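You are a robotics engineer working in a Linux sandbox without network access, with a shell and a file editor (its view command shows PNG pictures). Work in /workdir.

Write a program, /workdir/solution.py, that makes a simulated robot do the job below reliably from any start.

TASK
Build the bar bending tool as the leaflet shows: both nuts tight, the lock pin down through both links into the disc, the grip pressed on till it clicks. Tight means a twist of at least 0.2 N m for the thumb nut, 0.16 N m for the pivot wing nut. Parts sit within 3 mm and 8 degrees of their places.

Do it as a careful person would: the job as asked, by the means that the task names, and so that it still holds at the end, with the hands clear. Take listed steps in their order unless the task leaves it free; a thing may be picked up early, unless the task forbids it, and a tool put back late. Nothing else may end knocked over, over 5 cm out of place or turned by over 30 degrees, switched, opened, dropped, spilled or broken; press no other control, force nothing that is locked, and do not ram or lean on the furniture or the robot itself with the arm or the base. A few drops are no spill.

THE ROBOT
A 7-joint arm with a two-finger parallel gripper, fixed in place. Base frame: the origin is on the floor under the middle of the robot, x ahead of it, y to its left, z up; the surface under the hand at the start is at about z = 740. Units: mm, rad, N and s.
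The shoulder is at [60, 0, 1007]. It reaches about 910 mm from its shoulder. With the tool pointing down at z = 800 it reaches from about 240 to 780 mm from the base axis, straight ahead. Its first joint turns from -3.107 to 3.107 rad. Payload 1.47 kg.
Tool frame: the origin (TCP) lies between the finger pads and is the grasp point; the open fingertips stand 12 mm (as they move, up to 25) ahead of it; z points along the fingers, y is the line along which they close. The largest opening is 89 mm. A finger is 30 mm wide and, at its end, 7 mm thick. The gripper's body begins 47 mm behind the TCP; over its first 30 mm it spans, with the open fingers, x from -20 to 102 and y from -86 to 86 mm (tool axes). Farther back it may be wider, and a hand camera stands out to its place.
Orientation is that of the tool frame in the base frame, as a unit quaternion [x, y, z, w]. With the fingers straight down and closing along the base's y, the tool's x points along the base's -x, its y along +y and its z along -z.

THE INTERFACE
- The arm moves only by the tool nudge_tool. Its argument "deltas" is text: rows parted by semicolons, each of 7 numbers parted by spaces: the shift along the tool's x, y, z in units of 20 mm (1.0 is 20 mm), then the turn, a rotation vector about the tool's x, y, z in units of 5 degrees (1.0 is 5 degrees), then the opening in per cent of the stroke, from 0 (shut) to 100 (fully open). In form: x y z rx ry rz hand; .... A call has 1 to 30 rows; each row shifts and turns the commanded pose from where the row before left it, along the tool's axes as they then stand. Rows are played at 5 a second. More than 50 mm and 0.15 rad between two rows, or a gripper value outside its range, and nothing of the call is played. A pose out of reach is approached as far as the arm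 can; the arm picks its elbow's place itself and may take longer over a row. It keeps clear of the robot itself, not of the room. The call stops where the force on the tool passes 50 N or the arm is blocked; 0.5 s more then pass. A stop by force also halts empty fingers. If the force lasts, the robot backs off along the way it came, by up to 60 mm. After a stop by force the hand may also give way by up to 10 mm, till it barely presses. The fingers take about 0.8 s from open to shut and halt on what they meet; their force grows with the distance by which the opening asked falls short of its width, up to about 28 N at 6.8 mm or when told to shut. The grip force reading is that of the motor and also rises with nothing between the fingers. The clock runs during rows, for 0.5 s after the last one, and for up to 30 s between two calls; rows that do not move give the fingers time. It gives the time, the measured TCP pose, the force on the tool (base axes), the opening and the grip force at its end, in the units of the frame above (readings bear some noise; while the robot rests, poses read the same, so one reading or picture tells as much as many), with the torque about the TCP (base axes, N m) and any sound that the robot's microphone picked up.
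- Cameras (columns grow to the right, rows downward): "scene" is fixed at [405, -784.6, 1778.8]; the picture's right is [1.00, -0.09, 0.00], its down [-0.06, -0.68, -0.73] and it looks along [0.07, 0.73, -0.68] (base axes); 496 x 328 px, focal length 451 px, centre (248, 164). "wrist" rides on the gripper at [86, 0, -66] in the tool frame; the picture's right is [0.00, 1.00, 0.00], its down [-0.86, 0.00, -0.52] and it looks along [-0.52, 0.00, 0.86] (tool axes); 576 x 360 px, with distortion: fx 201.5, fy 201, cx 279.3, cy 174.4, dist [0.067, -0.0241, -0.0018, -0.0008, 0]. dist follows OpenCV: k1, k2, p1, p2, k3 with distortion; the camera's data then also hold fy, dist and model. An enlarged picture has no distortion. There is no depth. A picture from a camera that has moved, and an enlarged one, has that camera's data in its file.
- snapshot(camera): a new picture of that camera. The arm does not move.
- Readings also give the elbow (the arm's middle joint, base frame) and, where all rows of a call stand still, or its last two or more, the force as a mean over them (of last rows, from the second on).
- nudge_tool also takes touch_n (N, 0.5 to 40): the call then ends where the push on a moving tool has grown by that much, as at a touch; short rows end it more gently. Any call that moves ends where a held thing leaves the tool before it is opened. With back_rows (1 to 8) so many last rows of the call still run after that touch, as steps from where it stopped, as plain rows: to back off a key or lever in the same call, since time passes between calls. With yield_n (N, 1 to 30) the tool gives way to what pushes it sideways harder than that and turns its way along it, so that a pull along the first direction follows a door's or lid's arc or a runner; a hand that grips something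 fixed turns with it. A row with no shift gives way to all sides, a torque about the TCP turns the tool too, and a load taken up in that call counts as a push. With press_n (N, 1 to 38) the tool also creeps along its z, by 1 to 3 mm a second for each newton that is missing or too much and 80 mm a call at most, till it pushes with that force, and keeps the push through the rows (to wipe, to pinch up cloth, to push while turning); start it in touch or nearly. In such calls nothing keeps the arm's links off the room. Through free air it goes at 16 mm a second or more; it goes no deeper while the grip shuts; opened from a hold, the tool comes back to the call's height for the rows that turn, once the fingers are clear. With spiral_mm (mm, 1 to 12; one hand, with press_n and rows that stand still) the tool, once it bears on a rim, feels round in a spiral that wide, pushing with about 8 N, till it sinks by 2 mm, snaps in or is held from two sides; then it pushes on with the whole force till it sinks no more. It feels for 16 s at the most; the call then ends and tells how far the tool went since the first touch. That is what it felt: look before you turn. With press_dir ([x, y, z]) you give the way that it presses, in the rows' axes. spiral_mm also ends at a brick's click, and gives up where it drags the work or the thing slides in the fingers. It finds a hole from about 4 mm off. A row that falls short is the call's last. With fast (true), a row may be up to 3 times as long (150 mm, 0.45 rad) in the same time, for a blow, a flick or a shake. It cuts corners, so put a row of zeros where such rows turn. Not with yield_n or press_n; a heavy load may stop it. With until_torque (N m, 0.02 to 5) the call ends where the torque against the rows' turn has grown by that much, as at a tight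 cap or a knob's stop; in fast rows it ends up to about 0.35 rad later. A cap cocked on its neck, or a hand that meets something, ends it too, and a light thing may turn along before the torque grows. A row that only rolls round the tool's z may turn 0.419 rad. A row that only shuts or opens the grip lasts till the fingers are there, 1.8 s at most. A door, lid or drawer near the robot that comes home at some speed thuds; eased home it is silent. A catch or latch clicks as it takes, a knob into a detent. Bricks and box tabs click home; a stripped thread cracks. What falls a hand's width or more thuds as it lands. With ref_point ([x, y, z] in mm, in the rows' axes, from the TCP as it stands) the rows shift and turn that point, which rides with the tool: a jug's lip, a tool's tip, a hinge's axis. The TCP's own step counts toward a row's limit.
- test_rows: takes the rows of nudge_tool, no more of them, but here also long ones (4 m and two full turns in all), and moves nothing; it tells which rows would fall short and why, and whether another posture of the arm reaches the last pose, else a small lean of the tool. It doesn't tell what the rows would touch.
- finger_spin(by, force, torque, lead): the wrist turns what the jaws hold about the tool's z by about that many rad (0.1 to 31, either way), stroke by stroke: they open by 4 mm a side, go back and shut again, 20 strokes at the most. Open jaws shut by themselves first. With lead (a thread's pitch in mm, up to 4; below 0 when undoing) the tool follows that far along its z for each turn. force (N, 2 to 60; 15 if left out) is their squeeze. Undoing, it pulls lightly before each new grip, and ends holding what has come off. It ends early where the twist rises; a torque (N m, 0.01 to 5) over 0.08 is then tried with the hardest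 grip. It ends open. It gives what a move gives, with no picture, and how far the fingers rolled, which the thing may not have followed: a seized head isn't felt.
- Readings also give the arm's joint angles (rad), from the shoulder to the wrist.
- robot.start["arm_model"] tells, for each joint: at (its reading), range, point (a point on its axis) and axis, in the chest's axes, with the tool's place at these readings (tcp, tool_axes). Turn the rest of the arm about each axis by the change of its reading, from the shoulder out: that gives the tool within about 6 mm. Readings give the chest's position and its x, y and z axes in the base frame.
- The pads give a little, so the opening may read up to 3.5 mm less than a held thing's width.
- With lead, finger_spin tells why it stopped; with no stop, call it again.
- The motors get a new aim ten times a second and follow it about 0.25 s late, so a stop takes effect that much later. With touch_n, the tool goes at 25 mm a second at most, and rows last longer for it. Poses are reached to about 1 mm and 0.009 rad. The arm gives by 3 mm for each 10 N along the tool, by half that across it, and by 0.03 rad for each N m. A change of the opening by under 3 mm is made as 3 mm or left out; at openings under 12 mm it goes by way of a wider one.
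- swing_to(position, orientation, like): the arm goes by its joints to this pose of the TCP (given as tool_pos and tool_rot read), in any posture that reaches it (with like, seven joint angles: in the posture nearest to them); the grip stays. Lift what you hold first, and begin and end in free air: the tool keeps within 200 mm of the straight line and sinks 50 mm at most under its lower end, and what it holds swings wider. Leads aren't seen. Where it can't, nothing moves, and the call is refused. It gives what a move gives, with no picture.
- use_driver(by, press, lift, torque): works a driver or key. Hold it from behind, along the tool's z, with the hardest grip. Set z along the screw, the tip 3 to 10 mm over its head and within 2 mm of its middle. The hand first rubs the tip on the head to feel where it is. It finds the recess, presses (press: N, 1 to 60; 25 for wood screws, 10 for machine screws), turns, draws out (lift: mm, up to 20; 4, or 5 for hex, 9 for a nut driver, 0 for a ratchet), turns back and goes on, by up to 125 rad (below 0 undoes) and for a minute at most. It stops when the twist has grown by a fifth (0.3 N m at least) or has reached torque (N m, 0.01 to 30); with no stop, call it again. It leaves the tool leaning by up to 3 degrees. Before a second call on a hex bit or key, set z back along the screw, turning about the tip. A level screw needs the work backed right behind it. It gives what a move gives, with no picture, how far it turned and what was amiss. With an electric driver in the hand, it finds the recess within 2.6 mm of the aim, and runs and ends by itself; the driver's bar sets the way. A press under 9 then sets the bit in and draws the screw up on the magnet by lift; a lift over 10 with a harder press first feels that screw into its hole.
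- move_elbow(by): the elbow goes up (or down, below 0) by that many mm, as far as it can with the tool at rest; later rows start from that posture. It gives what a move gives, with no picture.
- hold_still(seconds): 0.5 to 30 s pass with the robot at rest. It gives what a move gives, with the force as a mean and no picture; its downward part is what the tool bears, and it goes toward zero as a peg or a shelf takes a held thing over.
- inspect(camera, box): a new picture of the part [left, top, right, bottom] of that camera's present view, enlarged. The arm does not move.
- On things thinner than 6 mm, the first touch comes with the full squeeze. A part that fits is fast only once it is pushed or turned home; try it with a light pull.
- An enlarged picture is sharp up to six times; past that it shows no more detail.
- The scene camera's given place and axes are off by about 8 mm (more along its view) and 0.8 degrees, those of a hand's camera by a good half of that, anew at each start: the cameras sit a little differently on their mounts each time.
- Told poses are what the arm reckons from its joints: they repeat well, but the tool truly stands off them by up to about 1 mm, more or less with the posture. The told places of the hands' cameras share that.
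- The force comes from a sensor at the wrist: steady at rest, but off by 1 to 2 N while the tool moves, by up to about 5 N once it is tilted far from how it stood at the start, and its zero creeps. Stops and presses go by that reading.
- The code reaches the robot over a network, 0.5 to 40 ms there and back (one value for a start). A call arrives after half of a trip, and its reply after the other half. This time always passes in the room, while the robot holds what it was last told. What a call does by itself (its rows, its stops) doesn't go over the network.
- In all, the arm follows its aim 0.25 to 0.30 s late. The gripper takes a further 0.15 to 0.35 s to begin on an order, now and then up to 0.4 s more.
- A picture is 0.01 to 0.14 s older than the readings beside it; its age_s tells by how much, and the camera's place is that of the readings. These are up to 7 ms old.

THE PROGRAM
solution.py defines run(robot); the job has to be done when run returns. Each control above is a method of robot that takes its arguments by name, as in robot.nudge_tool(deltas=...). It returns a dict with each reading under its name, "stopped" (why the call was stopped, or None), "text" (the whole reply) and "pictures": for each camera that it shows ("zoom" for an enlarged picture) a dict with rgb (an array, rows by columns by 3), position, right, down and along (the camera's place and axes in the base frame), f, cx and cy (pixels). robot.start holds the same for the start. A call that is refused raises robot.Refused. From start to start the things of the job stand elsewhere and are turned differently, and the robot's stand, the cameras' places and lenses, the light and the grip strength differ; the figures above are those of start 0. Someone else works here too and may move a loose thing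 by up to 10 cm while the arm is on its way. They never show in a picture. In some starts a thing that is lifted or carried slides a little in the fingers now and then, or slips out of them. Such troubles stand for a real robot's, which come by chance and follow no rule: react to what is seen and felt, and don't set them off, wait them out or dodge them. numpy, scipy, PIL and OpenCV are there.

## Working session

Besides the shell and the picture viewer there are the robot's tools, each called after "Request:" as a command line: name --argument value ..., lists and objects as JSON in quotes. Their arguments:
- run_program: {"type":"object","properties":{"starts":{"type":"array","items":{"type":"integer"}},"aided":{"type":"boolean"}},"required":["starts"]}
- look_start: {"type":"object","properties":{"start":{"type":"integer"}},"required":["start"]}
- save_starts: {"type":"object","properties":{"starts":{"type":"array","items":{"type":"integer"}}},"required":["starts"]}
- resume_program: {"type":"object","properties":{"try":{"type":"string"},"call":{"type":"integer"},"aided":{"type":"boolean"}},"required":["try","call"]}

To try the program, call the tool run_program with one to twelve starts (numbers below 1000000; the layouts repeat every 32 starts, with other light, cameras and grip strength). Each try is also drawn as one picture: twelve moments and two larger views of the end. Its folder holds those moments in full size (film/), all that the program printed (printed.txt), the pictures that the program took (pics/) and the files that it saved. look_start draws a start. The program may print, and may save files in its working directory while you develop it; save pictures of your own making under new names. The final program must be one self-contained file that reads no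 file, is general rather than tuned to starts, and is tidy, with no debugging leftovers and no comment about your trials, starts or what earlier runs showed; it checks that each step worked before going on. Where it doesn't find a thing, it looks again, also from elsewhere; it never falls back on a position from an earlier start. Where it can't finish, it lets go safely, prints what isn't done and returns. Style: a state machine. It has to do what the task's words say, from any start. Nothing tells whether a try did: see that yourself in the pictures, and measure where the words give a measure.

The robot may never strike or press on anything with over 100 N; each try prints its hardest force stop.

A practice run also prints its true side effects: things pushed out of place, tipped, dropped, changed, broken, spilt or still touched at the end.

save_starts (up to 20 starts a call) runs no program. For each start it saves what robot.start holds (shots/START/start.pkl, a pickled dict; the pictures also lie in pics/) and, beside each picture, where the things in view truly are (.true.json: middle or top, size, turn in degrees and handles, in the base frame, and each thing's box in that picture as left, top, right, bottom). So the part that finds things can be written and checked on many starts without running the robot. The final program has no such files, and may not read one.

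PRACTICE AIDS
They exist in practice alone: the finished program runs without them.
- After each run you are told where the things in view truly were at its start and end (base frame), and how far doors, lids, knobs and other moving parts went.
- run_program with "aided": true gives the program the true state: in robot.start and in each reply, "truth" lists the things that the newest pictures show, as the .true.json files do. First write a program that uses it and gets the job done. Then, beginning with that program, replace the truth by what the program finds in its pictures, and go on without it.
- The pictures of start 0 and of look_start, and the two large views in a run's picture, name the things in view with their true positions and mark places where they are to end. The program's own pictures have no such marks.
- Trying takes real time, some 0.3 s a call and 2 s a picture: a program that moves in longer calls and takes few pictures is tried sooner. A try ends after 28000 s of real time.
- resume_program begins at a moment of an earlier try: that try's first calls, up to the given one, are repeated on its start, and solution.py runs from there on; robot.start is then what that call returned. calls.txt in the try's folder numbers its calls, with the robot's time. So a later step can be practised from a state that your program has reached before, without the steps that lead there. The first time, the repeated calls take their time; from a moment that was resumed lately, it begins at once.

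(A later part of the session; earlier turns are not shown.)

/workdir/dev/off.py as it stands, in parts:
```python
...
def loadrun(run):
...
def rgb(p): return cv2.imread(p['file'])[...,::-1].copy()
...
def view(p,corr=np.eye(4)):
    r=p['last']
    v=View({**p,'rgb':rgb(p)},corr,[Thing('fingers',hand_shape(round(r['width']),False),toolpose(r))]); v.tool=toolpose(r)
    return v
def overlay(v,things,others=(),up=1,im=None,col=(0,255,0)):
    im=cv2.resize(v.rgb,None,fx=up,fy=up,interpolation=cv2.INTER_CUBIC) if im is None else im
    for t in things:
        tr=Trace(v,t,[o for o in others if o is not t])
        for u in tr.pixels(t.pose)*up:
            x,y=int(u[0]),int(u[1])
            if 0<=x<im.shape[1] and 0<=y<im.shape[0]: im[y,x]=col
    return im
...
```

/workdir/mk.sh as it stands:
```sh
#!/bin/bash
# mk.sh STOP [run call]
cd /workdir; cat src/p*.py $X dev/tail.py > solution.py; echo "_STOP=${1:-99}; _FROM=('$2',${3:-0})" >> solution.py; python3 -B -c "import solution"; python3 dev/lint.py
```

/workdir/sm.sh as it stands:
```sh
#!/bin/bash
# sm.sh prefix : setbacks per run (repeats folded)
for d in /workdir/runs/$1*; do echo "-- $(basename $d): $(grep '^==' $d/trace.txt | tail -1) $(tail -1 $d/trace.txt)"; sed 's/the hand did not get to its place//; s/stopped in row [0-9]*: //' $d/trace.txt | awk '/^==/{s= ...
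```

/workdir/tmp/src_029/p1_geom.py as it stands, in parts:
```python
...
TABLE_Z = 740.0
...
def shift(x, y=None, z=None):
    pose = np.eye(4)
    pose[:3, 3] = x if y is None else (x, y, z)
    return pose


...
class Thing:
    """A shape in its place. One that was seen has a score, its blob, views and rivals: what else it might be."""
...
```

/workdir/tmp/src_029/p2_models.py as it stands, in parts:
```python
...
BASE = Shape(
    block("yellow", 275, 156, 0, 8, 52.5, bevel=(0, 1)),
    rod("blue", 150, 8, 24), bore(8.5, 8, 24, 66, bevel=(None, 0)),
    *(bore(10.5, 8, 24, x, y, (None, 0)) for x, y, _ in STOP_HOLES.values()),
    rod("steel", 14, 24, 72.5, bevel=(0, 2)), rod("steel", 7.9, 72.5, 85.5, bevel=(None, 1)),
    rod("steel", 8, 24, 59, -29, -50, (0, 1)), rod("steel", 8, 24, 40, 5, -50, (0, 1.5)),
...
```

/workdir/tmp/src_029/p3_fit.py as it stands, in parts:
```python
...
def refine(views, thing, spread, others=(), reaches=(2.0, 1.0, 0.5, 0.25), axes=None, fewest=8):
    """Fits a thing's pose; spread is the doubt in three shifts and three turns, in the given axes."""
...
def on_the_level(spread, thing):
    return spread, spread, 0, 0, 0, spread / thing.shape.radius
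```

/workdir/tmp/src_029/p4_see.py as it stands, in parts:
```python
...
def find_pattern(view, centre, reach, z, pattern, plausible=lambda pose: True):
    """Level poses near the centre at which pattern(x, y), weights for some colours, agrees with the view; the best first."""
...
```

```bash
cd /workdir && ./mk.sh && tail -2 solution.py
```

```text
        dbg('real',_time.time()-t,'cpu',_time.process_time()-c,'pics',_rec.n)
_STOP=99; _FROM=('',0)
```

Request:
run_program --starts '[39,48,45,33,34,40,43,46]' --aided true

```text
start 39: the program ran to its end; ended at 1104 s after 618 calls; force stops 0; side effects: none; picture: runs/030_start39/film.png
truly, at the start (base frame, mm): bender base middle [401.0, 356.0, 783.0], turned -50.0 degrees; anvil block middle [-13.0, 569.0, 751.0], turned 59.0 degrees; plain stop pin middle [153.0, 670.0, 771.0], turned -49.0 degrees; plain stop pin middle [179.0, 640.0, 771.0], turned -49.0 degrees; stop roller middle [85.0, 432.0, 753.0], turned 99.0 degrees; stop roller middle [189.0, 295.0, 753.0], turned -121.0 degrees; lever link middle [556.0, 172.0, 744.0], turned 9.0 degrees; lever link middle [347.0, 164.0, 744.0], turned 157.0 degrees; large former middle [260.0, 737.0, 752.0], turned -17.0 degrees; shouldered pin middle [60.0, 634.0, 760.0], turned -108.0 degrees; shouldered pin middle [224.0, 264.0, 760.0], turned -168.0 degrees; shouldered pin middle [91.0, 531.0, 760.0], turned -122.0 degrees; pressure roller middle [296.0, 273.0, 752.0], turned -12.0 degrees; lever handle middle [479.0, 39.0, 771.0], turned -29.0 degrees; thrust washer middle [99.0, 702.0, 744.0], turned 12.0 degrees; lock pin middle [249.0, 340.0, 747.0], turned -107.0 degrees
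truly, at the end (base frame, mm): bender base middle [401.0, 356.0, 783.0], turned -49.0 degrees; anvil block middle [321.0, 372.0, 775.0], turned 131.0 degrees; plain stop pin middle [371.0, 454.0, 775.0], turned -94.0 degrees; plain stop pin middle [362.0, 338.0, 775.0], turned -94.0 degrees; stop roller middle [371.0, 454.0, 777.0], turned 64.0 degrees; stop roller middle [362.0, 338.0, 777.0], turned 144.0 degrees; lever link middle [406.0, 348.0, 800.0], turned -50.0 degrees; lever link middle [406.0, 348.0, 768.0], turned -50.0 degrees; large former middle [367.0, 396.0, 784.0], turned -96.0 degrees; shouldered pin middle [395.0, 361.0, 784.0], turned -68.0 degrees; shouldered pin middle [428.0, 322.0, 784.0], turned 169.0 degrees; shouldered pin middle [446.0, 300.0, 784.0], turned 97.0 degrees; pressure roller middle [395.0, 361.0, 784.0], turned -77.0 degrees; lever handle middle [464.0, 280.0, 803.0], turned -50.0 degrees; thrust washer middle [367.0, 396.0, 808.0], turned 37.0 degrees; lock pin middle [409.0, 345.0, 787.0], turned 163.0 degrees
The bending tool is built.

start 48: the program ran to its end; ended at 101 s after 85 calls; force stops 0; side effects: none; picture: runs/030_start48/film.png
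truly, at the start (base frame, mm): bender base middle [670.0, -62.0, 783.0], turned -90.0 degrees; anvil block middle [557.0, 107.0, 751.0], turned -103.0 degrees; plain stop pin middle [735.0, 335.0, 771.0], turned -90.0 degrees; plain stop pin middle [735.0, 295.0, 771.0], turned -90.0 degrees; stop roller middle [605.0, 180.0, 753.0], turned 9.0 degrees; stop roller middle [511.0, 240.0, 753.0], turned -89.0 degrees; lever link middle [516.0, -253.0, 744.0], turned -85.0 degrees; lever link middle [842.0, -355.0, 744.0], turned -54.0 degrees; large former middle [453.0, 185.0, 752.0], turned 99.0 degrees; shouldered pin middle [697.0, 100.0, 760.0], turned -93.0 degrees; shouldered pin middle [652.0, 303.0, 760.0], turned 15.0 degrees; shouldered pin middle [645.0, 221.0, 760.0], turned -100.0 degrees; pressure roller middle [636.0, 124.0, 752.0], turned 153.0 degrees; lever handle middle [697.0, -321.0, 771.0], turned -101.0 degrees; thrust washer middle [527.0, 288.0, 744.0], turned -160.0 degrees; lock pin middle [800.0, 337.0, 747.0], turned -6.0 degrees
truly, at the end (base frame, mm): bender base middle [670.0, -62.0, 783.0], turned -90.0 degrees; anvil block middle [557.0, 107.0, 751.0], turned -103.0 degrees; plain stop pin middle [735.0, 335.0, 771.0], turned -90.0 degrees; plain stop pin middle [735.0, 295.0, 771.0], turned -90.0 degrees; stop roller middle [605.0, 180.0, 753.0], turned 9.0 degrees; stop roller middle [511.0, 240.0, 753.0], turned -89.0 degrees; lever link middle [516.0, -253.0, 744.0], turned -85.0 degrees; lever link middle [842.0, -355.0, 744.0], turned -54.0 degrees; large former middle [453.0, 185.0, 752.0], turned 99.0 degrees; shouldered pin middle [697.0, 100.0, 760.0], turned -93.0 degrees; shouldered pin middle [652.0, 303.0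, 760.0], turned 15.0 degrees; shouldered pin middle [645.0, 221.0, 760.0], turned -100.0 degrees; pressure roller middle [636.0, 124.0, 752.0], turned 153.0 degrees; lever handle middle [697.0, -321.0, 771.0], turned -101.0 degrees; thrust washer middle [527.0, 288.0, 744.0], turned -160.0 degrees; lock pin middle [800.0, 337.0, 747.0], turned -6.0 degrees
Not done: square former, small former, anvil block, thumb nut, plain stop pin, plain stop pin, stop roller, stop roller, lever link, large former, shouldered pin, shouldered pin, shouldered pin, pressure roller, lever handle, lever link, thrust washer, wing nut, lock pin, grip.

start 45: the program ran to its end; ended at 1084 s after 616 calls; force stops 0; side effects: none; picture: runs/030_start45/film.png
truly, at the start (base frame, mm): bender base middle [483.0, -193.0, 783.0], turned -91.0 degrees; anvil block middle [315.0, -202.0, 751.0], turned 5.0 degrees; plain stop pin middle [535.0, 185.0, 771.0], turned -90.0 degrees; plain stop pin middle [535.0, 145.0, 771.0], turned -90.0 degrees; stop roller middle [595.0, 24.0, 753.0], turned 81.0 degrees; stop roller middle [285.0, -20.0, 753.0], turned 43.0 degrees; lever link middle [417.0, -413.0, 744.0], turned -34.0 degrees; lever link middle [283.0, -606.0, 744.0], turned 94.0 degrees; large former middle [284.0, 169.0, 752.0], turned 167.0 degrees; shouldered pin middle [307.0, 244.0, 760.0], turned -40.0 degrees; shouldered pin middle [291.0, 98.0, 760.0], turned 53.0 degrees; shouldered pin middle [399.0, 186.0, 760.0], turned 108.0 degrees; pressure roller middle [434.0, 125.0, 752.0], turned 3.0 degrees; lever handle middle [515.0, -582.0, 771.0], turned -93.0 degrees; thrust washer middle [626.0, 104.0, 744.0], turned -164.0 degrees; lock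 pin middle [366.0, -18.0, 747.0], turned -109.0 degrees
truly, at the end (base frame, mm): bender base middle [483.0, -193.0, 783.0], turned -91.0 degrees; anvil block middle [435.0, -128.0, 775.0], turned -91.0 degrees; plain stop pin middle [442.0, -181.0, 775.0], turned -31.0 degrees; plain stop pin middle [526.0, -101.0, 775.0], turned -136.0 degrees; stop roller middle [442.0, -181.0, 777.0], turned 20.0 degrees; stop roller middle [526.0, -101.0, 777.0], turned -4.0 degrees; lever link middle [482.0, -203.0, 768.0], turned -92.0 degrees; lever link middle [482.0, -203.0, 800.0], turned -92.0 degrees; large former middle [484.0, -140.0, 784.0], turned 118.0 degrees; shouldered pin middle [483.0, -186.0, 784.0], turned -177.0 degrees; shouldered pin middle [481.0, -266.0, 784.0], turned -71.0 degrees; shouldered pin middle [481.0, -238.0, 784.0], turned 48.0 degrees; pressure roller middle [483.0, -185.0, 784.0], turned -74.0 degrees; lever handle middle [480.0, -293.0, 803.0], turned -91.0 degrees; thrust washer middle [484.0, -141.0, 808.0], turned 96.0 degrees; lock pin middle [482.0, -207.0, 787.0], turned 92.0 degrees
The bending tool is built.

start 33: the program ran to its end; ended at 1122 s after 648 calls; force stops 0; side effects: none; picture: runs/030_start33/film.png
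truly, at the start (base frame, mm): bender base middle [538.0, 220.0, 783.0], turned -42.0 degrees; anvil block middle [193.0, 431.0, 751.0], turned -70.0 degrees; plain stop pin middle [283.0, 544.0, 771.0], turned -45.0 degrees; plain stop pin middle [311.0, 516.0, 771.0], turned -45.0 degrees; stop roller middle [395.0, 324.0, 753.0], turned 157.0 degrees; stop roller middle [147.0, 309.0, 753.0], turned 142.0 degrees; lever link middle [837.0, 26.0, 744.0], turned 99.0 degrees; lever link middle [612.0, -93.0, 744.0], turned -60.0 degrees; large former middle [426.0, 97.0, 752.0], turned -78.0 degrees; shouldered pin middle [478.0, 393.0, 760.0], turned -42.0 degrees; shouldered pin middle [297.0, 368.0, 760.0], turned -89.0 degrees; shouldered pin middle [494.0, 605.0, 760.0], turned -10.0 degrees; pressure roller middle [435.0, 599.0, 752.0], turned -15.0 degrees; lever handle middle [732.0, -60.0, 771.0], turned -44.0 degrees; thrust washer middle [344.0, 406.0, 744.0], turned -43.0 degrees; lock pin middle [218.0, 573.0, 747.0], turned -69.0 degrees
truly, at the end (base frame, mm): bender base middle [538.0, 220.0, 783.0], turned -42.0 degrees; anvil block middle [457.0, 225.0, 775.0], turned 138.0 degrees; plain stop pin middle [502.0, 197.0, 775.0], turned -75.0 degrees; plain stop pin middle [496.0, 313.0, 775.0], turned -71.0 degrees; stop roller middle [501.0, 197.0, 777.0], turned 72.0 degrees; stop roller middle [496.0, 312.0, 777.0], turned 100.0 degrees; lever link middle [545.0, 213.0, 800.0], turned -42.0 degrees; lever link middle [546.0, 214.0, 768.0], turned -42.0 degrees; large former middle [499.0, 255.0, 784.0], turned -60.0 degrees; shouldered pin middle [571.0, 190.0, 784.0], turned 15.0 degrees; shouldered pin middle [592.0, 172.0, 784.0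], turned 128.0 degrees; pressure roller middle [532.0, 225.0, 784.0], turned -147.0 degrees; lever handle middle [611.0, 153.0, 803.0], turned -43.0 degrees; thrust washer middle [499.0, 254.0, 808.0], turned -127.0 degrees; lock pin middle [548.0, 211.0, 787.0], turned 165.0 degrees; small former middle [626.0, 213.0, 760.0], turned 102.0 degrees
The bending tool is built.

start 34: the program ran to its end; ended at 1046 s after 594 calls; force stops 0; side effects: none; picture: runs/030_start34/film.png
truly, at the start (base frame, mm): bender base middle [420.0, 284.0, 783.0], turned -43.0 degrees; anvil block middle [37.0, 523.0, 751.0], turned -39.0 degrees; plain stop pin middle [133.0, 575.0, 771.0], turned -51.0 degrees; plain stop pin middle [159.0, 544.0, 771.0], turned -51.0 degrees; stop roller middle [161.0, 440.0, 753.0], turned -94.0 degrees; stop roller middle [235.0, 739.0, 753.0], turned -161.0 degrees; lever link middle [793.0, 146.0, 744.0], turned 80.0 degrees; lever link middle [549.0, 14.0, 744.0], turned -94.0 degrees; large former middle [95.0, 410.0, 752.0], turned -160.0 degrees; shouldered pin middle [41.0, 436.0, 760.0], turned 153.0 degrees; shouldered pin middle [208.0, 403.0, 760.0], turned -87.0 degrees; shouldered pin middle [389.0, 484.0, 760.0], turned 16.0 degrees; pressure roller middle [242.0, 660.0, 752.0], turned -8.0 degrees; lever handle middle [704.0, 234.0, 771.0], turned -159.0 degrees; thrust washer middle [211.0, 343.0, 744.0], turned 59.0 degrees; lock pin middle [227.0, 561.0, 747.0], turned -127.0 degrees
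truly, at the end (base frame, mm): bender base middle [420.0, 284.0, 783.0], turned -43.0 degrees; anvil block middle [339.0, 291.0, 775.0], turned 137.0 degrees; plain stop pin middle [379.0, 378.0, 775.0], turned -102.0 degrees; plain stop pin middle [384.0, 262.0, 775.0], turned -88.0 degrees; stop roller middle [379.0, 378.0, 777.0], turned -121.0 degrees; stop roller middle [385.0, 262.0, 777.0], turned 110.0 degrees; lever link middle [427.0, 277.0, 800.0], turned -43.0 degrees; lever link middle [428.0, 277.0, 768.0], turned -43.0 degrees; large former middle [382.0, 320.0, 784.0], turned 142.0 degrees; shouldered pin middle [415.0, 289.0, 784.0], turned 15.0 degrees; shouldered pin middle [452.0, 254.0, 784.0], turned -129.0 degrees; shouldered pin middle [473.0, 235.0, 784.0], turned -144.0 degrees; pressure roller middle [414.0, 289.0, 784.0], turned -96.0 degrees; lever handle middle [493.0, 217.0, 803.0], turned -43.0 degrees; thrust washer middle [381.0, 319.0, 808.0], turned 45.0 degrees; lock pin middle [430.0, 274.0, 787.0], turned -178.0 degrees
The bending tool is built.

start 40: the program ran to its end; ended at 1013 s after 592 calls; force stops 0; side effects: none; picture: runs/030_start40/film.png
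truly, at the start (base frame, mm): bender base middle [519.0, 154.0, 783.0], turned -128.0 degrees; anvil block middle [214.0, 438.0, 751.0], turned 111.0 degrees; plain stop pin middle [311.0, 516.0, 771.0], turned -45.0 degrees; stop roller middle [339.0, 273.0, 753.0], turned 146.0 degrees; stop roller middle [219.0, 555.0, 753.0], turned 38.0 degrees; lever link middle [693.0, -156.0, 744.0], turned -73.0 degrees; lever link middle [690.0, 57.0, 744.0], turned 47.0 degrees; large former middle [235.0, 340.0, 752.0], turned 52.0 degrees; shouldered pin middle [394.0, 316.0, 760.0], turned 104.0 degrees; pressure roller middle [329.0, 146.0, 752.0], turned -117.0 degrees; lever handle middle [859.0, 15.0, 771.0], turned 138.0 degrees; thrust washer middle [150.0, 332.0, 744.0], turned 143.0 degrees; lock pin middle [332.0, 360.0, 747.0], turned 66.0 degrees; small former middle [161.0, 489.0, 752.0], turned 41.0 degrees; square former middle [327.0, 638.0, 752.0], turned -145.0 degrees; thumb nut middle [294.0, 464.0, 748.0], turned 152.0 degrees
truly, at the end (base frame, mm): bender base middle [519.0, 154.0, 783.0], turned -128.0 degrees; anvil block middle [520.0, 236.0, 775.0], turned 52.0 degrees; plain stop pin middle [494.0, 188.0, 775.0], turned -73.0 degrees; plain stop pin middle [609.0, 202.0, 775.0], turned -83.0 degrees; stop roller middle [609.0, 202.0, 777.0], turned 123.0 degrees; stop roller middle [494.0, 189.0, 777.0], turned 28.0 degrees; lever link middle [513.0, 147.0, 768.0], turned -129.0 degrees; lever link middle [513.0, 147.0, 800.0], turned -129.0 degrees; large former middle [552.0, 195.0, 784.0], turned -32.0 degrees; shouldered pin middle [475.0, 98.0, 784.0], turned 19.0 degrees; shouldered pin middle [524.0, 160.0, 784.0], turned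 110.0 degrees; shouldered pin middle [492.0, 121.0, 784.0], turned 110.0 degrees; pressure roller middle [523.0, 160.0, 784.0], turned -96.0 degrees; lever handle middle [459.0, 78.0, 803.0], turned -128.0 degrees; thrust washer middle [552.0, 195.0, 808.0], turned 119.0 degrees; lock pin middle [511.0, 144.0, 787.0], turned 77.0 degrees
The bending tool is built.

start 43: the program ran to its end; ended at 1097 s after 615 calls; force stops 0; side effects: none; picture: runs/030_start43/film.png
truly, at the start (base frame, mm): bender base middle [570.0, -13.0, 783.0], turned 87.0 degrees; anvil block middle [412.0, 384.0, 751.0], turned -30.0 degrees; plain stop pin middle [635.0, 435.0, 771.0], turned -90.0 degrees; plain stop pin middle [635.0, 395.0, 771.0], turned -90.0 degrees; stop roller middle [425.0, 18.0, 753.0], turned 63.0 degrees; stop roller middle [485.0, 451.0, 753.0], turned -77.0 degrees; lever link middle [429.0, -98.0, 744.0], turned -90.0 degrees; lever link middle [585.0, -264.0, 744.0], turned -86.0 degrees; large former middle [384.0, 196.0, 752.0], turned 48.0 degrees; shouldered pin middle [742.0, 294.0, 760.0], turned -59.0 degrees; shouldered pin middle [627.0, 171.0, 760.0], turned -67.0 degrees; shouldered pin middle [515.0, 194.0, 760.0], turned 140.0 degrees; pressure roller middle [495.0, 244.0, 752.0], turned -130.0 degrees; lever handle middle [458.0, -283.0, 771.0], turned 179.0 degrees; thrust washer middle [471.0, 166.0, 744.0], turned -73.0 degrees; lock pin middle [524.0, 373.0, 747.0], turned -85.0 degrees
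truly, at the end (base frame, mm): bender base middle [570.0, -13.0, 783.0], turned 87.0 degrees; anvil block middle [617.0, -80.0, 775.0], turned -94.0 degrees; plain stop pin middle [611.0, -27.0, 775.0], turned -169.0 degrees; plain stop pin middle [524.0, -104.0, 775.0], turned -153.0 degrees; stop roller middle [611.0, -27.0, 777.0], turned -10.0 degrees; stop roller middle [524.0, -104.0, 777.0], turned -139.0 degrees; lever link middle [570.0, -4.0, 800.0], turned 87.0 degrees; lever link middle [571.0, -4.0, 768.0], turned 87.0 degrees; large former middle [567.0, -66.0, 784.0], turned 15.0 degrees; shouldered pin middle [574.0, 58.0, 784.0], turned -152.0 degrees; pressure roller middle [570.0, -21.0, 784.0], turned 137.0 degrees; lever handle middle [575.0, 85.0, 803.0], turned 87.0 degrees; thrust washer middle [568.0, -66.0, 808.0], turned 179.0 degrees; lock pin middle [571.0, 0.0, 787.0], turned 54.0 degrees; small former middle [520.0, 60.0, 760.0], turned 128.0 degrees; square former middle [628.0, 53.0, 760.0], turned 87.0 degrees
The bending tool is built.

start 46: the program ran to its end; ended at 1046 s after 586 calls; force stops 0; side effects: none; picture: runs/030_start46/film.png
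truly, at the start (base frame, mm): bender base middle [482.0, 201.0, 783.0], turned -47.0 degrees; anvil block middle [152.0, 357.0, 751.0], turned 69.0 degrees; plain stop pin middle [283.0, 544.0, 771.0], turned -45.0 degrees; plain stop pin middle [311.0, 516.0, 771.0], turned -45.0 degrees; stop roller middle [219.0, 434.0, 753.0], turned -18.0 degrees; stop roller middle [461.0, 542.0, 753.0], turned -137.0 degrees; lever link middle [833.0, 157.0, 744.0], turned 7.0 degrees; lever link middle [722.0, 21.0, 744.0], turned 66.0 degrees; large former middle [501.0, 8.0, 752.0], turned -134.0 degrees; shouldered pin middle [274.0, 260.0, 760.0], turned 147.0 degrees; shouldered pin middle [335.0, 176.0, 760.0], turned 120.0 degrees; shouldered pin middle [211.0, 342.0, 760.0], turned 86.0 degrees; pressure roller middle [320.0, 304.0, 752.0], turned 157.0 degrees; lever handle middle [690.0, -164.0, 771.0], turned 102.0 degrees; thrust washer middle [399.0, 582.0, 744.0], turned 47.0 degrees; lock pin middle [135.0, 456.0, 747.0], turned 78.0 degrees
truly, at the end (base frame, mm): bender base middle [482.0, 201.0, 783.0], turned -47.0 degrees; anvil block middle [402.0, 214.0, 775.0], turned -47.0 degrees; plain stop pin middle [444.0, 182.0, 775.0], turned -77.0 degrees; plain stop pin middle [448.0, 298.0, 775.0], turned -62.0 degrees; stop roller middle [448.0, 297.0, 777.0], turned -50.0 degrees; stop roller middle [444.0, 182.0, 777.0], turned 86.0 degrees; lever link middle [488.0, 194.0, 800.0], turned -47.0 degrees; lever link middle [489.0, 194.0, 768.0], turned -47.0 degrees; large former middle [447.0, 240.0, 784.0], turned -137.0 degrees; shouldered pin middle [512.0, 169.0, 784.0], turned 115.0 degrees; shouldered pin middle [477.0, 207.0, 784.0],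 turned 43.0 degrees; shouldered pin middle [531.0, 149.0, 784.0], turned -140.0 degrees; pressure roller middle [477.0, 207.0, 784.0], turned 94.0 degrees; lever handle middle [549.0, 129.0, 803.0], turned -47.0 degrees; thrust washer middle [446.0, 240.0, 808.0], turned -60.0 degrees; lock pin middle [491.0, 191.0, 787.0], turned 173.0 degrees
The bending tool is built.
```

```bash
cd /workdir && ./sm.sh 030 14; grep -h "^locate\|^calib" runs/030_start48/trace.txt | head -20; grep -h "^locate\|^calib" runs/02[4-9]*/trace.txt runs/030*/trace.txt | awk '{k=$1" "($1=="locate"?$2:""); v=($1=="locate"?$4:$2); a[k]=a[k]" "v} END{for(k in a){n=split(a[k],b," "); asort(b); printf "%s n=%d:",k,n; for(i=1;i<=24&&i<=n;i++)printf " %s",b[i]; print " .. med",b[int(n/2)]}}'
```

```text
-- 030_start33: == FINISH 20 @647 real 1884.02 cpu 114.73 pics 206
-- 030_start34: == FINISH 20 @593 real 1778.19 cpu 78.71 pics 176
   10 @300 ALIGN  (the held thing left the tool)
-- 030_start39: == FINISH 20 @617 real 1763.20 cpu 86.91 pics 192
   2 @105 TAKE the anvil block slipped out of the fingers
   8 @288 INSERT the lever link does not go home
-- 030_start40: == FINISH 20 @591 real 1712.96 cpu 72.19 pics 175
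-- 030_start43: == FINISH 20 @614 real 1863.11 cpu 106.39 pics 185
-- 030_start45: == FINISH 20 @615 real 1717.07 cpu 97.84 pics 196
   1 @90 TAKE the small former slipped out of the fingers
   3 @141 TAKE the thumb nut slipped out of the fingers
   5 @240 ALIGN  (the held thing left the tool)
-- 030_start46: == FINISH 20 @585 real 1724.50 cpu 87.10 pics 180
   9 @260 TAKE the large former slipped out of the fingers
   12 @335 ALIGN  (the held thing left the tool)
-- 030_start48: == FINISH 0 square former @84 real 125.48 cpu 28.30 pics 36
   0 @0 SET_UP the base was not found @8 @15 @22 @29 @36 @43 @50 @57 @64 @71 @78
locate leaflet 1 0.84
locate rack 4 0.76
locate base 1 0.46
locate leaflet 1 0.86
locate rack 4 0.67
locate base 1 0.48
locate leaflet 1 0.84
locate rack 4 0.76
locate base 1 0.48
locate leaflet 1 0.80
locate rack 4 0.68
locate base 1 0.48
locate leaflet 1 0.87
locate rack 4 0.69
locate base 1 0.47
locate leaflet 1 0.78
locate rack 2 0.67
locate base 1 0.47
locate leaflet 1 0.84
locate rack 4 0.75
locate rack n=145: 0.63 0.64 0.64 0.65 0.65 0.66 0.67 0.67 0.67 0.67 0.67 0.67 0.68 0.68 0.68 0.68 0.68 0.68 0.68 0.69 0.70 0.71 0.71 0.72 .. med 0.80
locate leaflet n=145: 0.78 0.78 0.78 0.78 0.80 0.81 0.81 0.81 0.81 0.81 0.82 0.82 0.82 0.82 0.82 0.82 0.82 0.82 0.83 0.83 0.83 0.83 0.83 0.84 .. med 0.89
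locate base n=61: 0.46 0.47 0.47 0.47 0.47 0.47 0.48 0.48 0.48 0.48 0.48 0.48 0.54 0.55 0.56 0.56 0.64 0.65 0.65 0.67 0.68 0.68 0.69 0.69 .. med 0.73
calibrate  n=49: 0.69 0.70 0.70 0.70 0.70 0.71 0.71 0.71 0.72 0.72 0.73 0.73 0.73 0.73 0.74 0.74 0.74 0.75 0.75 0.75 0.75 0.75 0.75 0.75 .. med 0.75
```

```bash
cd /workdir && cat src/p4_see.py
```

```text
# ---------------------------------------------------------------- colours and blobs

def colour_masks(view):
    """Sorts the pixels by their colour, judged against that of the bench top."""
    logs = np.log(cv2.GaussianBlur(view.rgb.astype(np.float32), (0, 0), 1.2) + 6)
    tones = np.stack([logs[..., 0] - logs[..., 1], logs[..., 1] - logs[..., 2], logs.max(-1)], -1)
    woody = ((tones > (0.05, 0.0, 4.2)) & (tones < (0.45, 0.5, 5.55))).all(-1)
    bench = np.median(tones[woody], 0) if woody.mean() > 0.05 else np.array([0.2, 0.17, 5.2])
    red, yellow, light = np.moveaxis(tones - bench, -1, 0)
    tests = {"red": (red > 0.25) & (yellow < 0.7 * red),
             "brass": (yellow > 0.3) & (red > -0.3),
             "green": (red < -0.42) & (yellow > -0.17),
             "blue": (red < -0.42) & (yellow < -0.17),
             "black": light < -0.85,
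             "steel": (red + yellow < -0.13) | (red < -0.12)}
    masks, free = {}, np.ones(red.shape, bool)
    for name, test in tests.items():
        masks[name], free = test & free, free & ~test
    masks["bench"] = free | masks["steel"] & spread_smoothly(view, red + yellow, free)
    masks["white"] = (red < -0.07) & (light > -0.15) & ~masks["blue"]
    masks["grey"] = (free | masks["steel"]) & (red > -0.32)
    return masks


def disc(radius):
    return cv2.getStructuringElement(cv2.MORPH_ELLIPSE, (2 * round(radius) + 1,) * 2)


def spread_smoothly(view, tint, mask):
    """The wide regions without an edge of light or tint that belong in good part to the mask; this takes in its glare."""
    even = (np.hypot(*map(norm, view.slopes)) < 4) & (np.hypot(*np.gradient(cv2.GaussianBlur(tint, (0, 0), 2))) < 0.02)
    smooth = cv2.erode(even.astype(np.uint8), disc(3))
    labels = cv2.connectedComponents(smooth)[1]
    sizes, shared = np.bincount(labels.ravel()), np.bincount(labels.ravel(), mask.ravel())
    return cv2.dilate(smooth * ((shared > 0.15 * sizes) & (sizes > 2000))[labels], disc(5)) > 0


def find_pattern(view, centre, reach, z, pattern, plausible=lambda pose: True):
    """Level poses near the centre at which pattern(x, y), weights for some colours, agrees with the view; the best first."""
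    cell, masks = 4.0, colour_masks(view)
    span, own = np.arange(-reach - 250, reach + 251, cell), np.arange(-248, 249, cell)
    ground = np.stack([*np.meshgrid(span + centre[0], span + centre[1]), np.full((len(span),) * 2, z)], -1)
    plans = {name: sample(mask.astype(np.float32), view.pixels(ground)) for name, mask in masks.items()}
    (x, y), finds = np.meshgrid(own, own), []
    for angle in np.arange(0, 360, 4) * DEG:
        weights = pattern(x * np.cos(angle) + y * np.sin(angle), y * np.cos(angle) - x * np.sin(angle))
        score = sum(cv2.matchTemplate(plans[name], weight.astype(np.float32), cv2.TM_CCORR) / weight[weight > 0].sum()
                    for name, weight in weights.items()) / len(weights)
        row, column = np.add(np.unravel_index(score.argmax(), score.shape), len(own) // 2)
        finds.append((score.max(), shift(*ground[row, column, :2], TABLE_Z) @ turn(angle * Z)))
    scores = np.array([score * plausible(pose) for score, pose in finds])
    peaks = scores >= np.max([np.roll(scores, steps) for steps in range(-4, 5)], 0)
    return [finds[k][1] for k in np.argsort(-scores) if peaks[k] and scores[k] > max(0.2, 0.6 * scores.max())][:4]


def base_pattern(x, y):
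    disc, plate, around = np.hypot(x, y) < 75, (abs(x - 52) < 137) & (abs(y) < 78), (abs(x - 52) < 165) & (abs(y) < 105)
    return {"blue": 1.5 * disc - 0.5 * around, "brass": 1.5 * (plate & ~disc) - 0.5 * around}


def leaflet_pattern(x, y):
    sheet, around = (abs(x) < 212) & (abs(y - 20) < 20), (abs(x) < 245) & (abs(y + 10) < 30)
    return {"white": 1.0 * sheet - (around & ~sheet), "bench": 1.0 * (around & ~sheet) - sheet}


def rack_pattern(x, y):
    return {"black": 2.0 * ((abs(x) < 124) & (abs(y) < 20)) - ((abs(x) < 144) & (abs(y) < 40))}


def silhouette(view, things, grow=0.0):
    mask = np.zeros(view.rgb.shape[:2], np.uint8)
    for thing in things:
        for prism in thing.shape.solids:
            points = apply(thing.pose, prism.hull)
            points = points[(points - view.eye) @ view.pose[:3, 2] > 10]
            if len(points):
                cv2.fillConvexPoly(mask, cv2.convexHull(view.pixels(points).astype(np.int32)), 1)
    return cv2.dilate(mask, disc(grow)).astype(bool)


class Blob:
    """A patch of a picture that no known thing explains."""

    def __init__(self, view, mask, masks, hidden):
        self.view, self.mask = view, mask
        self.pixels = np.argwhere(mask)[:, ::-1] + 0.5
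        ground = view.at_height(self.pixels, TABLE_Z + 15)
        axes = np.linalg.eigh(np.cov(ground.T))[1]
        low, high = (ground @ axes).min(0), (ground @ axes).max(0)
        self.middle, self.size, self.heading = axes @ (low + high) / 2, np.sort((high - low)[1:]), heading(axes[:, 2])
        self.ground = ground
        self.mark = Thing("unknown thing", Shape(block("black", *self.size[::-1], 0, 30)),
                          shift(*self.middle[:2], TABLE_Z) @ turn(self.heading * Z))
        self.colours = {name for name in ("red", "brass", "green") if masks[name][mask].mean() > 0.17} or {"steel", "black"}
        self.whole = view.holds(self.pixels).all() and not (mask & hidden).any()

    def share_under(self, things):
        return silhouette(self.view, things, 2.5 * self.view.scale(self.middle))[self.mask].mean()


def blobs_in(view, masks, odd, scale):
    """The patches of a mask that lie on the bench top and could be parts, the largest first."""
    top = cv2.morphologyEx(masks["bench"].astype(np.uint8), cv2.MORPH_OPEN, disc(8 * scale))
    if not top.any():
        return []
    cv2.fillConvexPoly(top, cv2.convexHull(cv2.findNonZero(top)), 1)
    odd = cv2.erode(top, disc(3 * scale)) & odd & ~silhouette(view, view.blinds, 8)
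    odd = cv2.morphologyEx(cv2.morphologyEx(odd, cv2.MORPH_OPEN, disc(1.2 * scale)), cv2.MORPH_CLOSE, disc(2 * scale))
    count, labels = cv2.connectedComponents(cv2.dilate(odd, disc(2.5 * scale)))
    patches = sorted(((labels == k) & (odd > 0) for k in range(1, count)), key=np.sum, reverse=True)
    hidden = silhouette(view, view.blinds, 11)
    blobs = [Blob(view, patch, masks, hidden) for patch in patches if patch.sum() > 50 * scale ** 2]
    return [blob for blob in blobs if 7 < blob.size[0] < 130 and blob.size[1] < 230]


def find_blobs(view, known):
    """The patches beside the known things that have not the bench top's colour."""
    masks, scale = colour_masks(view), view.scale(view.at_height(view.size / 2, TABLE_Z))
    return blobs_in(view, masks, ~masks["bench"] & ~silhouette(view, known, 4 * scale), scale)


def guesses(blob, kind):
    """Poses in which a part of this kind, resting on the bench top, might show as the blob; each with its chance."""
    for rank, rest in enumerate(kind.rests):
        length, width, height = np.ptp(apply(rest, kind.shape.skeleton), axis=0)
        plan, standing = np.sort([length, width]), abs(rest[2, 2]) > 0.99
        shares = np.array([[0.55], [0.95]]) if plan[1] < 100 else np.array([[0.2], [0.55]])
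        low, high = blob.view.at_height(blob.view.pixels(blob.middle), TABLE_Z + shares * height)
        smear = 2.5 * norm((high - low)[:2])
        if (blob.size > 1.15 * plan + smear + 6).any() or (blob.size < 0.75 * plan - 14).any():
            continue
        chance = 0.85 if rank or kind is STOP_PIN else 1.0
        if standing and not kind.folds:
            angles = [0.0]
        elif plan[1] < 45:
            angles = np.arange(0, 360 / (kind.folds if standing else 1 + kind.flips), 22.5) * DEG
        else:
            angles = blob.heading + (width > length) * np.pi / 2 + np.add.outer((0, np.pi), np.arange(-18, 19, 9) / plan[1])
        for angle, centre in product(np.ravel(angles), (low, high) if smear > 8 else ((low + high) / 2,)):
            yield chance, Thing(kind.name, kind.shape, shift(*centre[:2], TABLE_Z) @ turn(angle * Z) @ rest)


def edge_lines(view, thing, others, width):
    """A mask of the thing's visible edges, drawn that many mm wide."""
    trace, lines = Trace(view, thing, others), np.zeros(view.rgb.shape[:2], np.uint8)
    half = 0.65 * thing.shape.spacing * trace.scale * trace.normals[:, None, ::-1] * ((1, -1), (-1, 1))
    cv2.polylines(lines, (trace.pixels(thing.pose)[:, None] + half).astype(np.int32), False, 1, round(3 + width * trace.scale))
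    return lines.astype(bool)


def edges_explained(view, part, others):
    """The share of the picture's sharp edges on the part that are edges of the part."""
    weights = view.ridges * silhouette(view, [part], 3 * view.scale(part.middle))
    return weights[edge_lines(view, part, others, 0.6)].sum() / (weights.sum() + 1)


def likeliest(rivals, views, others):
    """Of parts with their chances, the one that the views bear out best."""
    fitted = []
    for chance, part in rivals:
        part, support = refine(views, part, on_the_level(2, part), others, (2, 1.2, 0.6, 0.35))
        part.score = chance * np.sqrt(support * np.mean([edges_explained(view, part, others) for view in views]))
        fitted.append((chance, part))
    best = max((part for _, part in fitted), key=lambda part: part.score)
    dbg('  ' * (len(views) == 1) + 'seen', best.middle.round(), [f'{p.name}/{p.pose[2, 2]:.0f}/{heading(p.pose[:3, 2]) / DEG:.0f} {p.score:.2f}' for _, p in sorted(fitted, key=lambda p: -p[1].score)[:4]])
    return replace(best, views=tuple(views), rivals=tuple(fitted))


def identify(blob, close_view, kinds, others):
    """The part that explains the blob best, given each kind's chance; None if no kind comes into question."""
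    rough, distinct = [], []
    for kind in kinds:
        for chance, part in guesses(blob, kind) if kind.colour in blob.colours else ():
            part, support = refine([blob.view], part, on_the_level(6, part), others, (4, 2, 1))
            rough.append((kinds[kind] * chance * blob.share_under([part]) ** 2, support, part))
    for chance, _, part in sorted(rough, key=lambda trial: -trial[0] * trial[1]):
        if not any(part.name == other.name and norm(part.skeleton - other.skeleton).max() < 3 for _, other in distinct):
            distinct.append((chance, part))
    return replace(likeliest(distinct[:6], [close_view], others), blob=blob) if distinct else None


# ---------------------------------------------------------------- parts that have fallen on other things

class Relief:
    """The heights of the things round a point, one to the millimetre."""
    TIPS = np.array([UPRIGHT] + [turn(angle * DEG * level(way * 45 * DEG)) for angle in (1.5, 4.5) for way in range(8)])

    def __init__(self, things, point):
        self.corner, self.map = point[:2] - 250, np.full((500, 500), TABLE_Z, np.float32)
        hulls = [apply(thing.pose, prism.hull) for thing in things if thing.shape is not LEAFLET for prism in thing.shape.solids]
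        for hull in sorted(hulls, key=lambda hull: hull[:, 2].max()):
            cv2.fillConvexPoly(self.map, cv2.convexHull((hull[:, :2] - self.corner).astype(np.int32)), hull[:, 2].max())

    def heights(self, points):
        cells = np.clip(points[..., :2] - self.corner, 0, 499).astype(int)
        return self.map[cells[..., 1], cells[..., 0]]

    def settled(self, part):
        """The part let down on what is under it, and tipped for as long as its middle sinks."""
        points, pose = part.shape.skeleton, shift(-part.middle) @ part.pose
        for _ in range(15):
            trials = self.TIPS @ pose
            placed = points @ trials[:, :3, :3].transpose(0, 2, 1) + trials[:, None, :3, 3]
            heights = (self.heights(placed + part.middle) - placed[..., 2]).max(1)
            best = heights.argmin() if heights.min() < heights[0] - 0.15 else 0
            pose = trials[best]
            if not best:
                break
        return part.at(shift(*part.middle[:2], heights[best]) @ pose)


def find_strays(view, known, kind):
    """The patches, on the known things too, whose colour or edges might be those of a fallen part of this kind."""
    masks, scale = colour_masks(view), view.scale(view.at_height(view.size / 2, TABLE_Z))
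    prisms = [(replace(prism, colour=prism.colour or "steel"), thing.pose) for thing in known for prism in thing.shape.prisms]
    solids = [Thing(prism.colour, Shape(prism), pose) for prism, pose in prisms]
    painted = np.full(view.rgb.shape[:2], "bench", "U6")
    for solid in sorted(solids, key=lambda solid: apply(solid.pose, solid.shape.solids[0].hull)[:, 2].max()):
        painted[silhouette(view, [solid])] = solid.name

    def clear_of(*colours):
        return cv2.dilate(np.isin(painted, ("white", "steel", *colours)).astype(np.uint8), disc(2.5 * scale)) == 0

    odd = masks[kind.colour] & clear_of(kind.colour, *{"brass": ["yellow"], "steel": ["blue", "black"]}.get(kind.colour, []))
    if kind.colour == "steel":
        odd = odd & ~masks["bench"] | masks["grey"] & clear_of("bench", "black")
    if kind.colour in ("steel", "brass"):
        edges = (view.ridges > 0.5) & clear_of() & ~silhouette(view, view.blinds, 8)
        for thing in known:
            edges &= ~edge_lines(view, thing, [other for other in known if other is not thing], 2.5)
        odd = cv2.morphologyEx((odd | edges).astype(np.uint8), cv2.MORPH_CLOSE, disc(4 * scale))
    return blobs_in(view, masks, cv2.morphologyEx(odd.astype(np.uint8), cv2.MORPH_OPEN, disc(3.2 * scale)), scale)


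def tumbles(blob, kind, relief):
    """Poses in which a fallen part of this kind would cover the blob best."""
    view, centre, trials = blob.view, blob.view.pixels(blob.middle), []
    grounds = {ground for ground in TABLE_Z + np.array([0, 8, 20, 32, 46, 64])
               if (relief.heights(view.at_height(blob.pixels, ground + 8)) > ground - 5).mean() > 0.05}
    for rest, ground in product(kind.rests, grounds):
        folds = kind.folds if abs(rest[2, 2]) > 0.99 else 1 + kind.flips
        for angle in np.arange(0, 2 * np.pi / folds, 7 / kind.shape.radius) if folds else [0.0]:
            part = Thing(kind.name, kind.shape, raised(turn(angle * Z) @ rest, ground))
            height = part.middle[2]
            outline = silhouette(view, [part.at(shift(view.at_height(centre, height) - part.middle) @ part.pose)])
            x, y, width, depth = cv2.boundingRect(np.r_[np.argwhere(outline)[:, ::-1], [centre]].astype(np.int32))
            overlap = cv2.filter2D(blob.mask.astype(np.float32), -1, outline[y:y + depth, x:x + width].astype(np.float32),
                                   anchor=(int(centre[0]) - x, int(centre[1]) - y), borderType=cv2.BORDER_CONSTANT)
            stride = int(4 * view.scale(blob.middle)) + 1
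            overlap = overlap[::stride, ::stride] / np.sqrt(outline.sum())
            for cell in np.argwhere(overlap > 0.85 * overlap.max()):
                trials.append((overlap[tuple(cell)], part, view.at_height(stride * cell[::-1] + 0.5, height)))
    trials.sort(key=lambda trial: -trial[0])
    return [relief.settled(part.at(shift(place - part.middle) @ part.pose)) for _, part, place in trials[:400]]


def make_out(blob, views, kind, others):
    """The pose, in any lie and at any height, in which the views bear out a part of this kind best."""
    def support(part):
        return np.concatenate([Trace(view, part, ()).match(part.pose, 2)[1] for view in views] + [np.zeros(10)]).mean()

    def best_fits(parts):
        parts = sorted(parts, key=support, reverse=True)
        for keep, spread, reaches in ((40, 3, (3, 2, 1)), (8, 2, (2, 1.2, 0.6, 0.35))):
            fits = (refine(views, part, np.repeat([spread, spread / 30], 3), others, reaches, fewest=fewest) for part in parts[:keep])
            parts = [replace(part, score=score + 0.05 * min(bodies.distance(part.skeleton).min() + 2, 0)) for part, score in fits]
            parts.sort(key=lambda part: -part.score)
        return parts

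    def jostled(part):
        offset = dice.normal(0, 2, 3) + dice.normal(0, 10) * unit(views[0].eye - part.middle)
        return part.at(shift(offset) @ about(part.middle, dice.normal(0, 5 / kind.shape.radius, 3)) @ part.pose)

    starts, bodies, dice = tumbles(blob, kind, Relief(others, blob.middle)), Bodies(others), np.random.default_rng(0)
    fewest = 0.7 * sum(len(contour(starts[0], view.eye)[0]) for view in views)
    parts = best_fits(starts)
    best = parts[0]
    for _ in range(3):
        if views[1:] and best.score < 0.58:
            parts = sorted(parts + best_fits([jostled(part) for part in parts[:4] * 75]), key=lambda part: -part.score)
            best = parts[0] if parts[0].score > 0.58 else best
    dbg('made out', kind.name, best.score, best.middle, best.pose[2, :3])
    return replace(best, blob=blob, views=tuple(views), rivals=((1.0, best),))
```

```bash
cd /workdir && cat src/p3_fit.py; cat > tmp/b.py <<'E'
exec(open('/workdir/dev/off.py').read())
start,log,pics=loadrun('030_start48')
v=view(pics[3]); near=np.array([670,-10,740.])
poses=find_pattern(v,near,150,TABLE_Z+16,base_pattern)
starts=[Thing('base',BASE,pose@shift(a,0,0)) for a,pose in product(range(-60,61,15),poses)]
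th,s=max((refine([v],st,on_the_level(10,st),reaches=(8,5,3,2),fewest=60) for st in starts),key=lambda f:f[1]); print(s,th.middle)
t2,s=refine([v],th,(10,10,5,0.01,0.01,0.1),reaches=(3,2),fewest=60); print(s,t2.middle)
cv2.imwrite('/workdir/tmp/a.png',overlay(v,[th],col=(255,0,0))[...,::-1]); print(v.rgb.shape)
E
python3 tmp/b.py
```

```text
# ---------------------------------------------------------------- pictures and edge fitting

def sample(image, pixels):
    """Values of the image at pixel places; zero outside it."""
    flat = (pixels - 0.5).astype(np.float32).reshape(len(pixels), -1, 2)
    return cv2.remap(image, flat, None, cv2.INTER_LINEAR).reshape(pixels.shape[:-1] + image.shape[2:])


def camera_pose(picture):
    along = unit(np.asarray(picture["along"], float))
    return frame(picture["position"], unit(np.cross(along, picture["right"])), along)


class View:
    """An undistorted picture with its camera; 'blinds' are things that ride in front of the lens."""

    def __init__(self, picture, correction=np.eye(4), blinds=()):
        self.rgb = np.asarray(picture["rgb"])
        self.pose = camera_pose(picture) @ correction
        self.eye = self.pose[:3, 3]
        self.focal, self.centre = picture["f"], np.array([picture["cx"], picture["cy"]])
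        self.size = np.array(self.rgb.shape[1::-1])
        self.blinds = list(blinds)

    def pixels(self, points):
        local = (points - self.eye) @ self.pose[:3, :3]
        return self.centre + self.focal * local[..., :2] / np.maximum(local[..., 2:], 1.0)

    def rays(self, pixels):
        return (pixels - self.centre) / self.focal @ self.pose[:3, :2].T + self.pose[:3, 2]

    def at_height(self, pixels, z):
        rays = self.rays(pixels)
        return self.eye + rays * (z - self.eye[2]) / np.minimum(rays[..., 2:], -0.02)

    def holds(self, pixels, margin=3):
        return ((pixels > margin) & (pixels < self.size - margin)).all(-1)

    def scale(self, point):
        return self.focal / max((point - self.eye) @ self.pose[:3, 2], 1.0)

    @cached_property
    def slopes(self):
        """Colour gradients along columns and rows, in units of the picture's grain."""
        smooth = cv2.GaussianBlur(self.rgb.astype(np.float32), (0, 0), 1.0)
        across, down = cv2.Sobel(smooth, -1, 1, 0) / 8, cv2.Sobel(smooth, -1, 0, 1) / 8
        grain = 0.5 + 2.0 * np.median(norm(across[::3, ::3]))
        return across / grain, down / grain

    @cached_property
    def ridges(self):
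        """How surely each pixel lies on a sharp edge, not on a soft shadow."""
        strength = np.hypot(*map(norm, self.slopes))
        sharp = cv2.morphologyEx(strength, cv2.MORPH_TOPHAT, np.ones((5, 5)))
        return sharp ** 2 / (sharp ** 2 + 9)

    def edge_strength(self, pixels, normals):
        across, down = (sample(slope, pixels) for slope in self.slopes)
        nx, ny = normals[..., :1], normals[..., 1:]
        return np.maximum(norm(across * nx + down * ny) - norm(across * ny - down * nx), 0)


class Trace:
    """The edges of one thing that one view shows."""

    def __init__(self, view, thing, others):
        points, tangents = contour(thing, view.eye, [*others, *view.blinds])
        seen = view.holds(view.pixels(apply(thing.pose, points)))
        self.view, self.points = view, points[seen]
        self.scale = view.scale(thing.middle)
        way = unit(view.pixels(apply(thing.pose, self.points + 0.01 * tangents[seen])) - self.pixels(thing.pose))
        self.normals = way[:, ::-1] * (1, -1)

    def pixels(self, pose):
        return self.view.pixels(apply(pose, self.points))

    def match(self, pose, reach):
        """Distance in pixels from each point to the picture's edge beside it, and the trust in that edge."""
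        if not len(self.points):
            return np.zeros(0), np.zeros(0)
        reach = max(reach * self.scale, 0.9)
        steps = np.arange(-int(2.5 * reach + 2), int(2.5 * reach + 2) + 1)
        normals = self.normals[:, None]
        strength = self.view.edge_strength(self.pixels(pose)[:, None] + steps[:, None] * normals, normals)
        before, here, after = strength[:, :-2], strength[:, 1:-1], strength[:, 2:]
        offsets = steps[1:-1] + np.clip((after - before) / np.maximum(4 * here - 2 * before - 2 * after, 1e-6), -0.5, 0.5)
        trust = ((here > before) & (here >= after)) * here ** 2 / (here ** 2 + 2) * np.exp(-0.5 * (offsets / reach) ** 2)
        best = np.arange(len(trust)), trust.argmax(1)
        return offsets[best], trust[best]


def adjust(views, thing, poses_for, spread, others=(), reaches=(2.0, 1.0, 0.5, 0.25), fewest=8):
    """Finds the numbers for which poses_for(numbers), one pose a view, lays the thing's edges on the pictures'.

    Returns them with the share of edge points that the pictures bear out, counting at least 'fewest' points."""
    numbers, spread = np.zeros(len(spread)), np.asarray(spread, float)
    for reach in reaches:
        poses = poses_for(numbers)
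        traces = [Trace(view, thing.at(pose), others) for view, pose in zip(views, poses)]
        scales = np.concatenate([np.full(len(trace.points), trace.scale) for trace in traces])
        if len(scales) < max(8, fewest / 2):
            return numbers, 0.0

        def along_normals(poses):
            return np.concatenate([(t.pixels(pose) * t.normals).sum(1) for t, pose in zip(traces, poses)]) / scales

        here = along_normals(poses)
        slope = np.stack([(along_normals(poses_for(numbers + 1e-3 * step)) - here) / 1e-3 for step in np.diag(spread)], 1)
        for _ in range(4):
            offsets, trust = np.concatenate([t.match(pose, reach) for t, pose in zip(traces, poses_for(numbers))], 1)
            weighted = slope.T * trust / (0.6 + reach) ** 2
            numbers = numbers + spread * np.linalg.solve(
                weighted @ slope + np.eye(len(spread)), weighted @ (offsets / scales) - numbers / spread)
    return numbers, float(trust.sum() / max(len(trust), fewest))


def refine(views, thing, spread, others=(), reaches=(2.0, 1.0, 0.5, 0.25), axes=None, fewest=8):
    """Fits a thing's pose; spread is the doubt in three shifts and three turns, in the given axes."""
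    axes = shift(thing.middle) if axes is None else axes
    spread = np.asarray(spread, float)
    basis, rest = np.eye(6)[spread > 0], inverse(axes) @ thing.pose

    def poses_for(numbers):
        change = numbers @ basis
        return [axes @ shift(change[:3]) @ turn(change[3:]) @ rest] * len(views)

    numbers, support = adjust(views, thing, poses_for, spread[spread > 0], others, reaches, fewest)
    return thing.at(poses_for(numbers)[0]), support


def on_the_level(spread, thing):
    return spread, spread, 0, 0, 0, spread / thing.shape.radius


0.45663713603404965 [672.68 -65.6  782.75]
0.8495013947060382 [672.71 -66.02 794.02]
(358, 576, 3)
```

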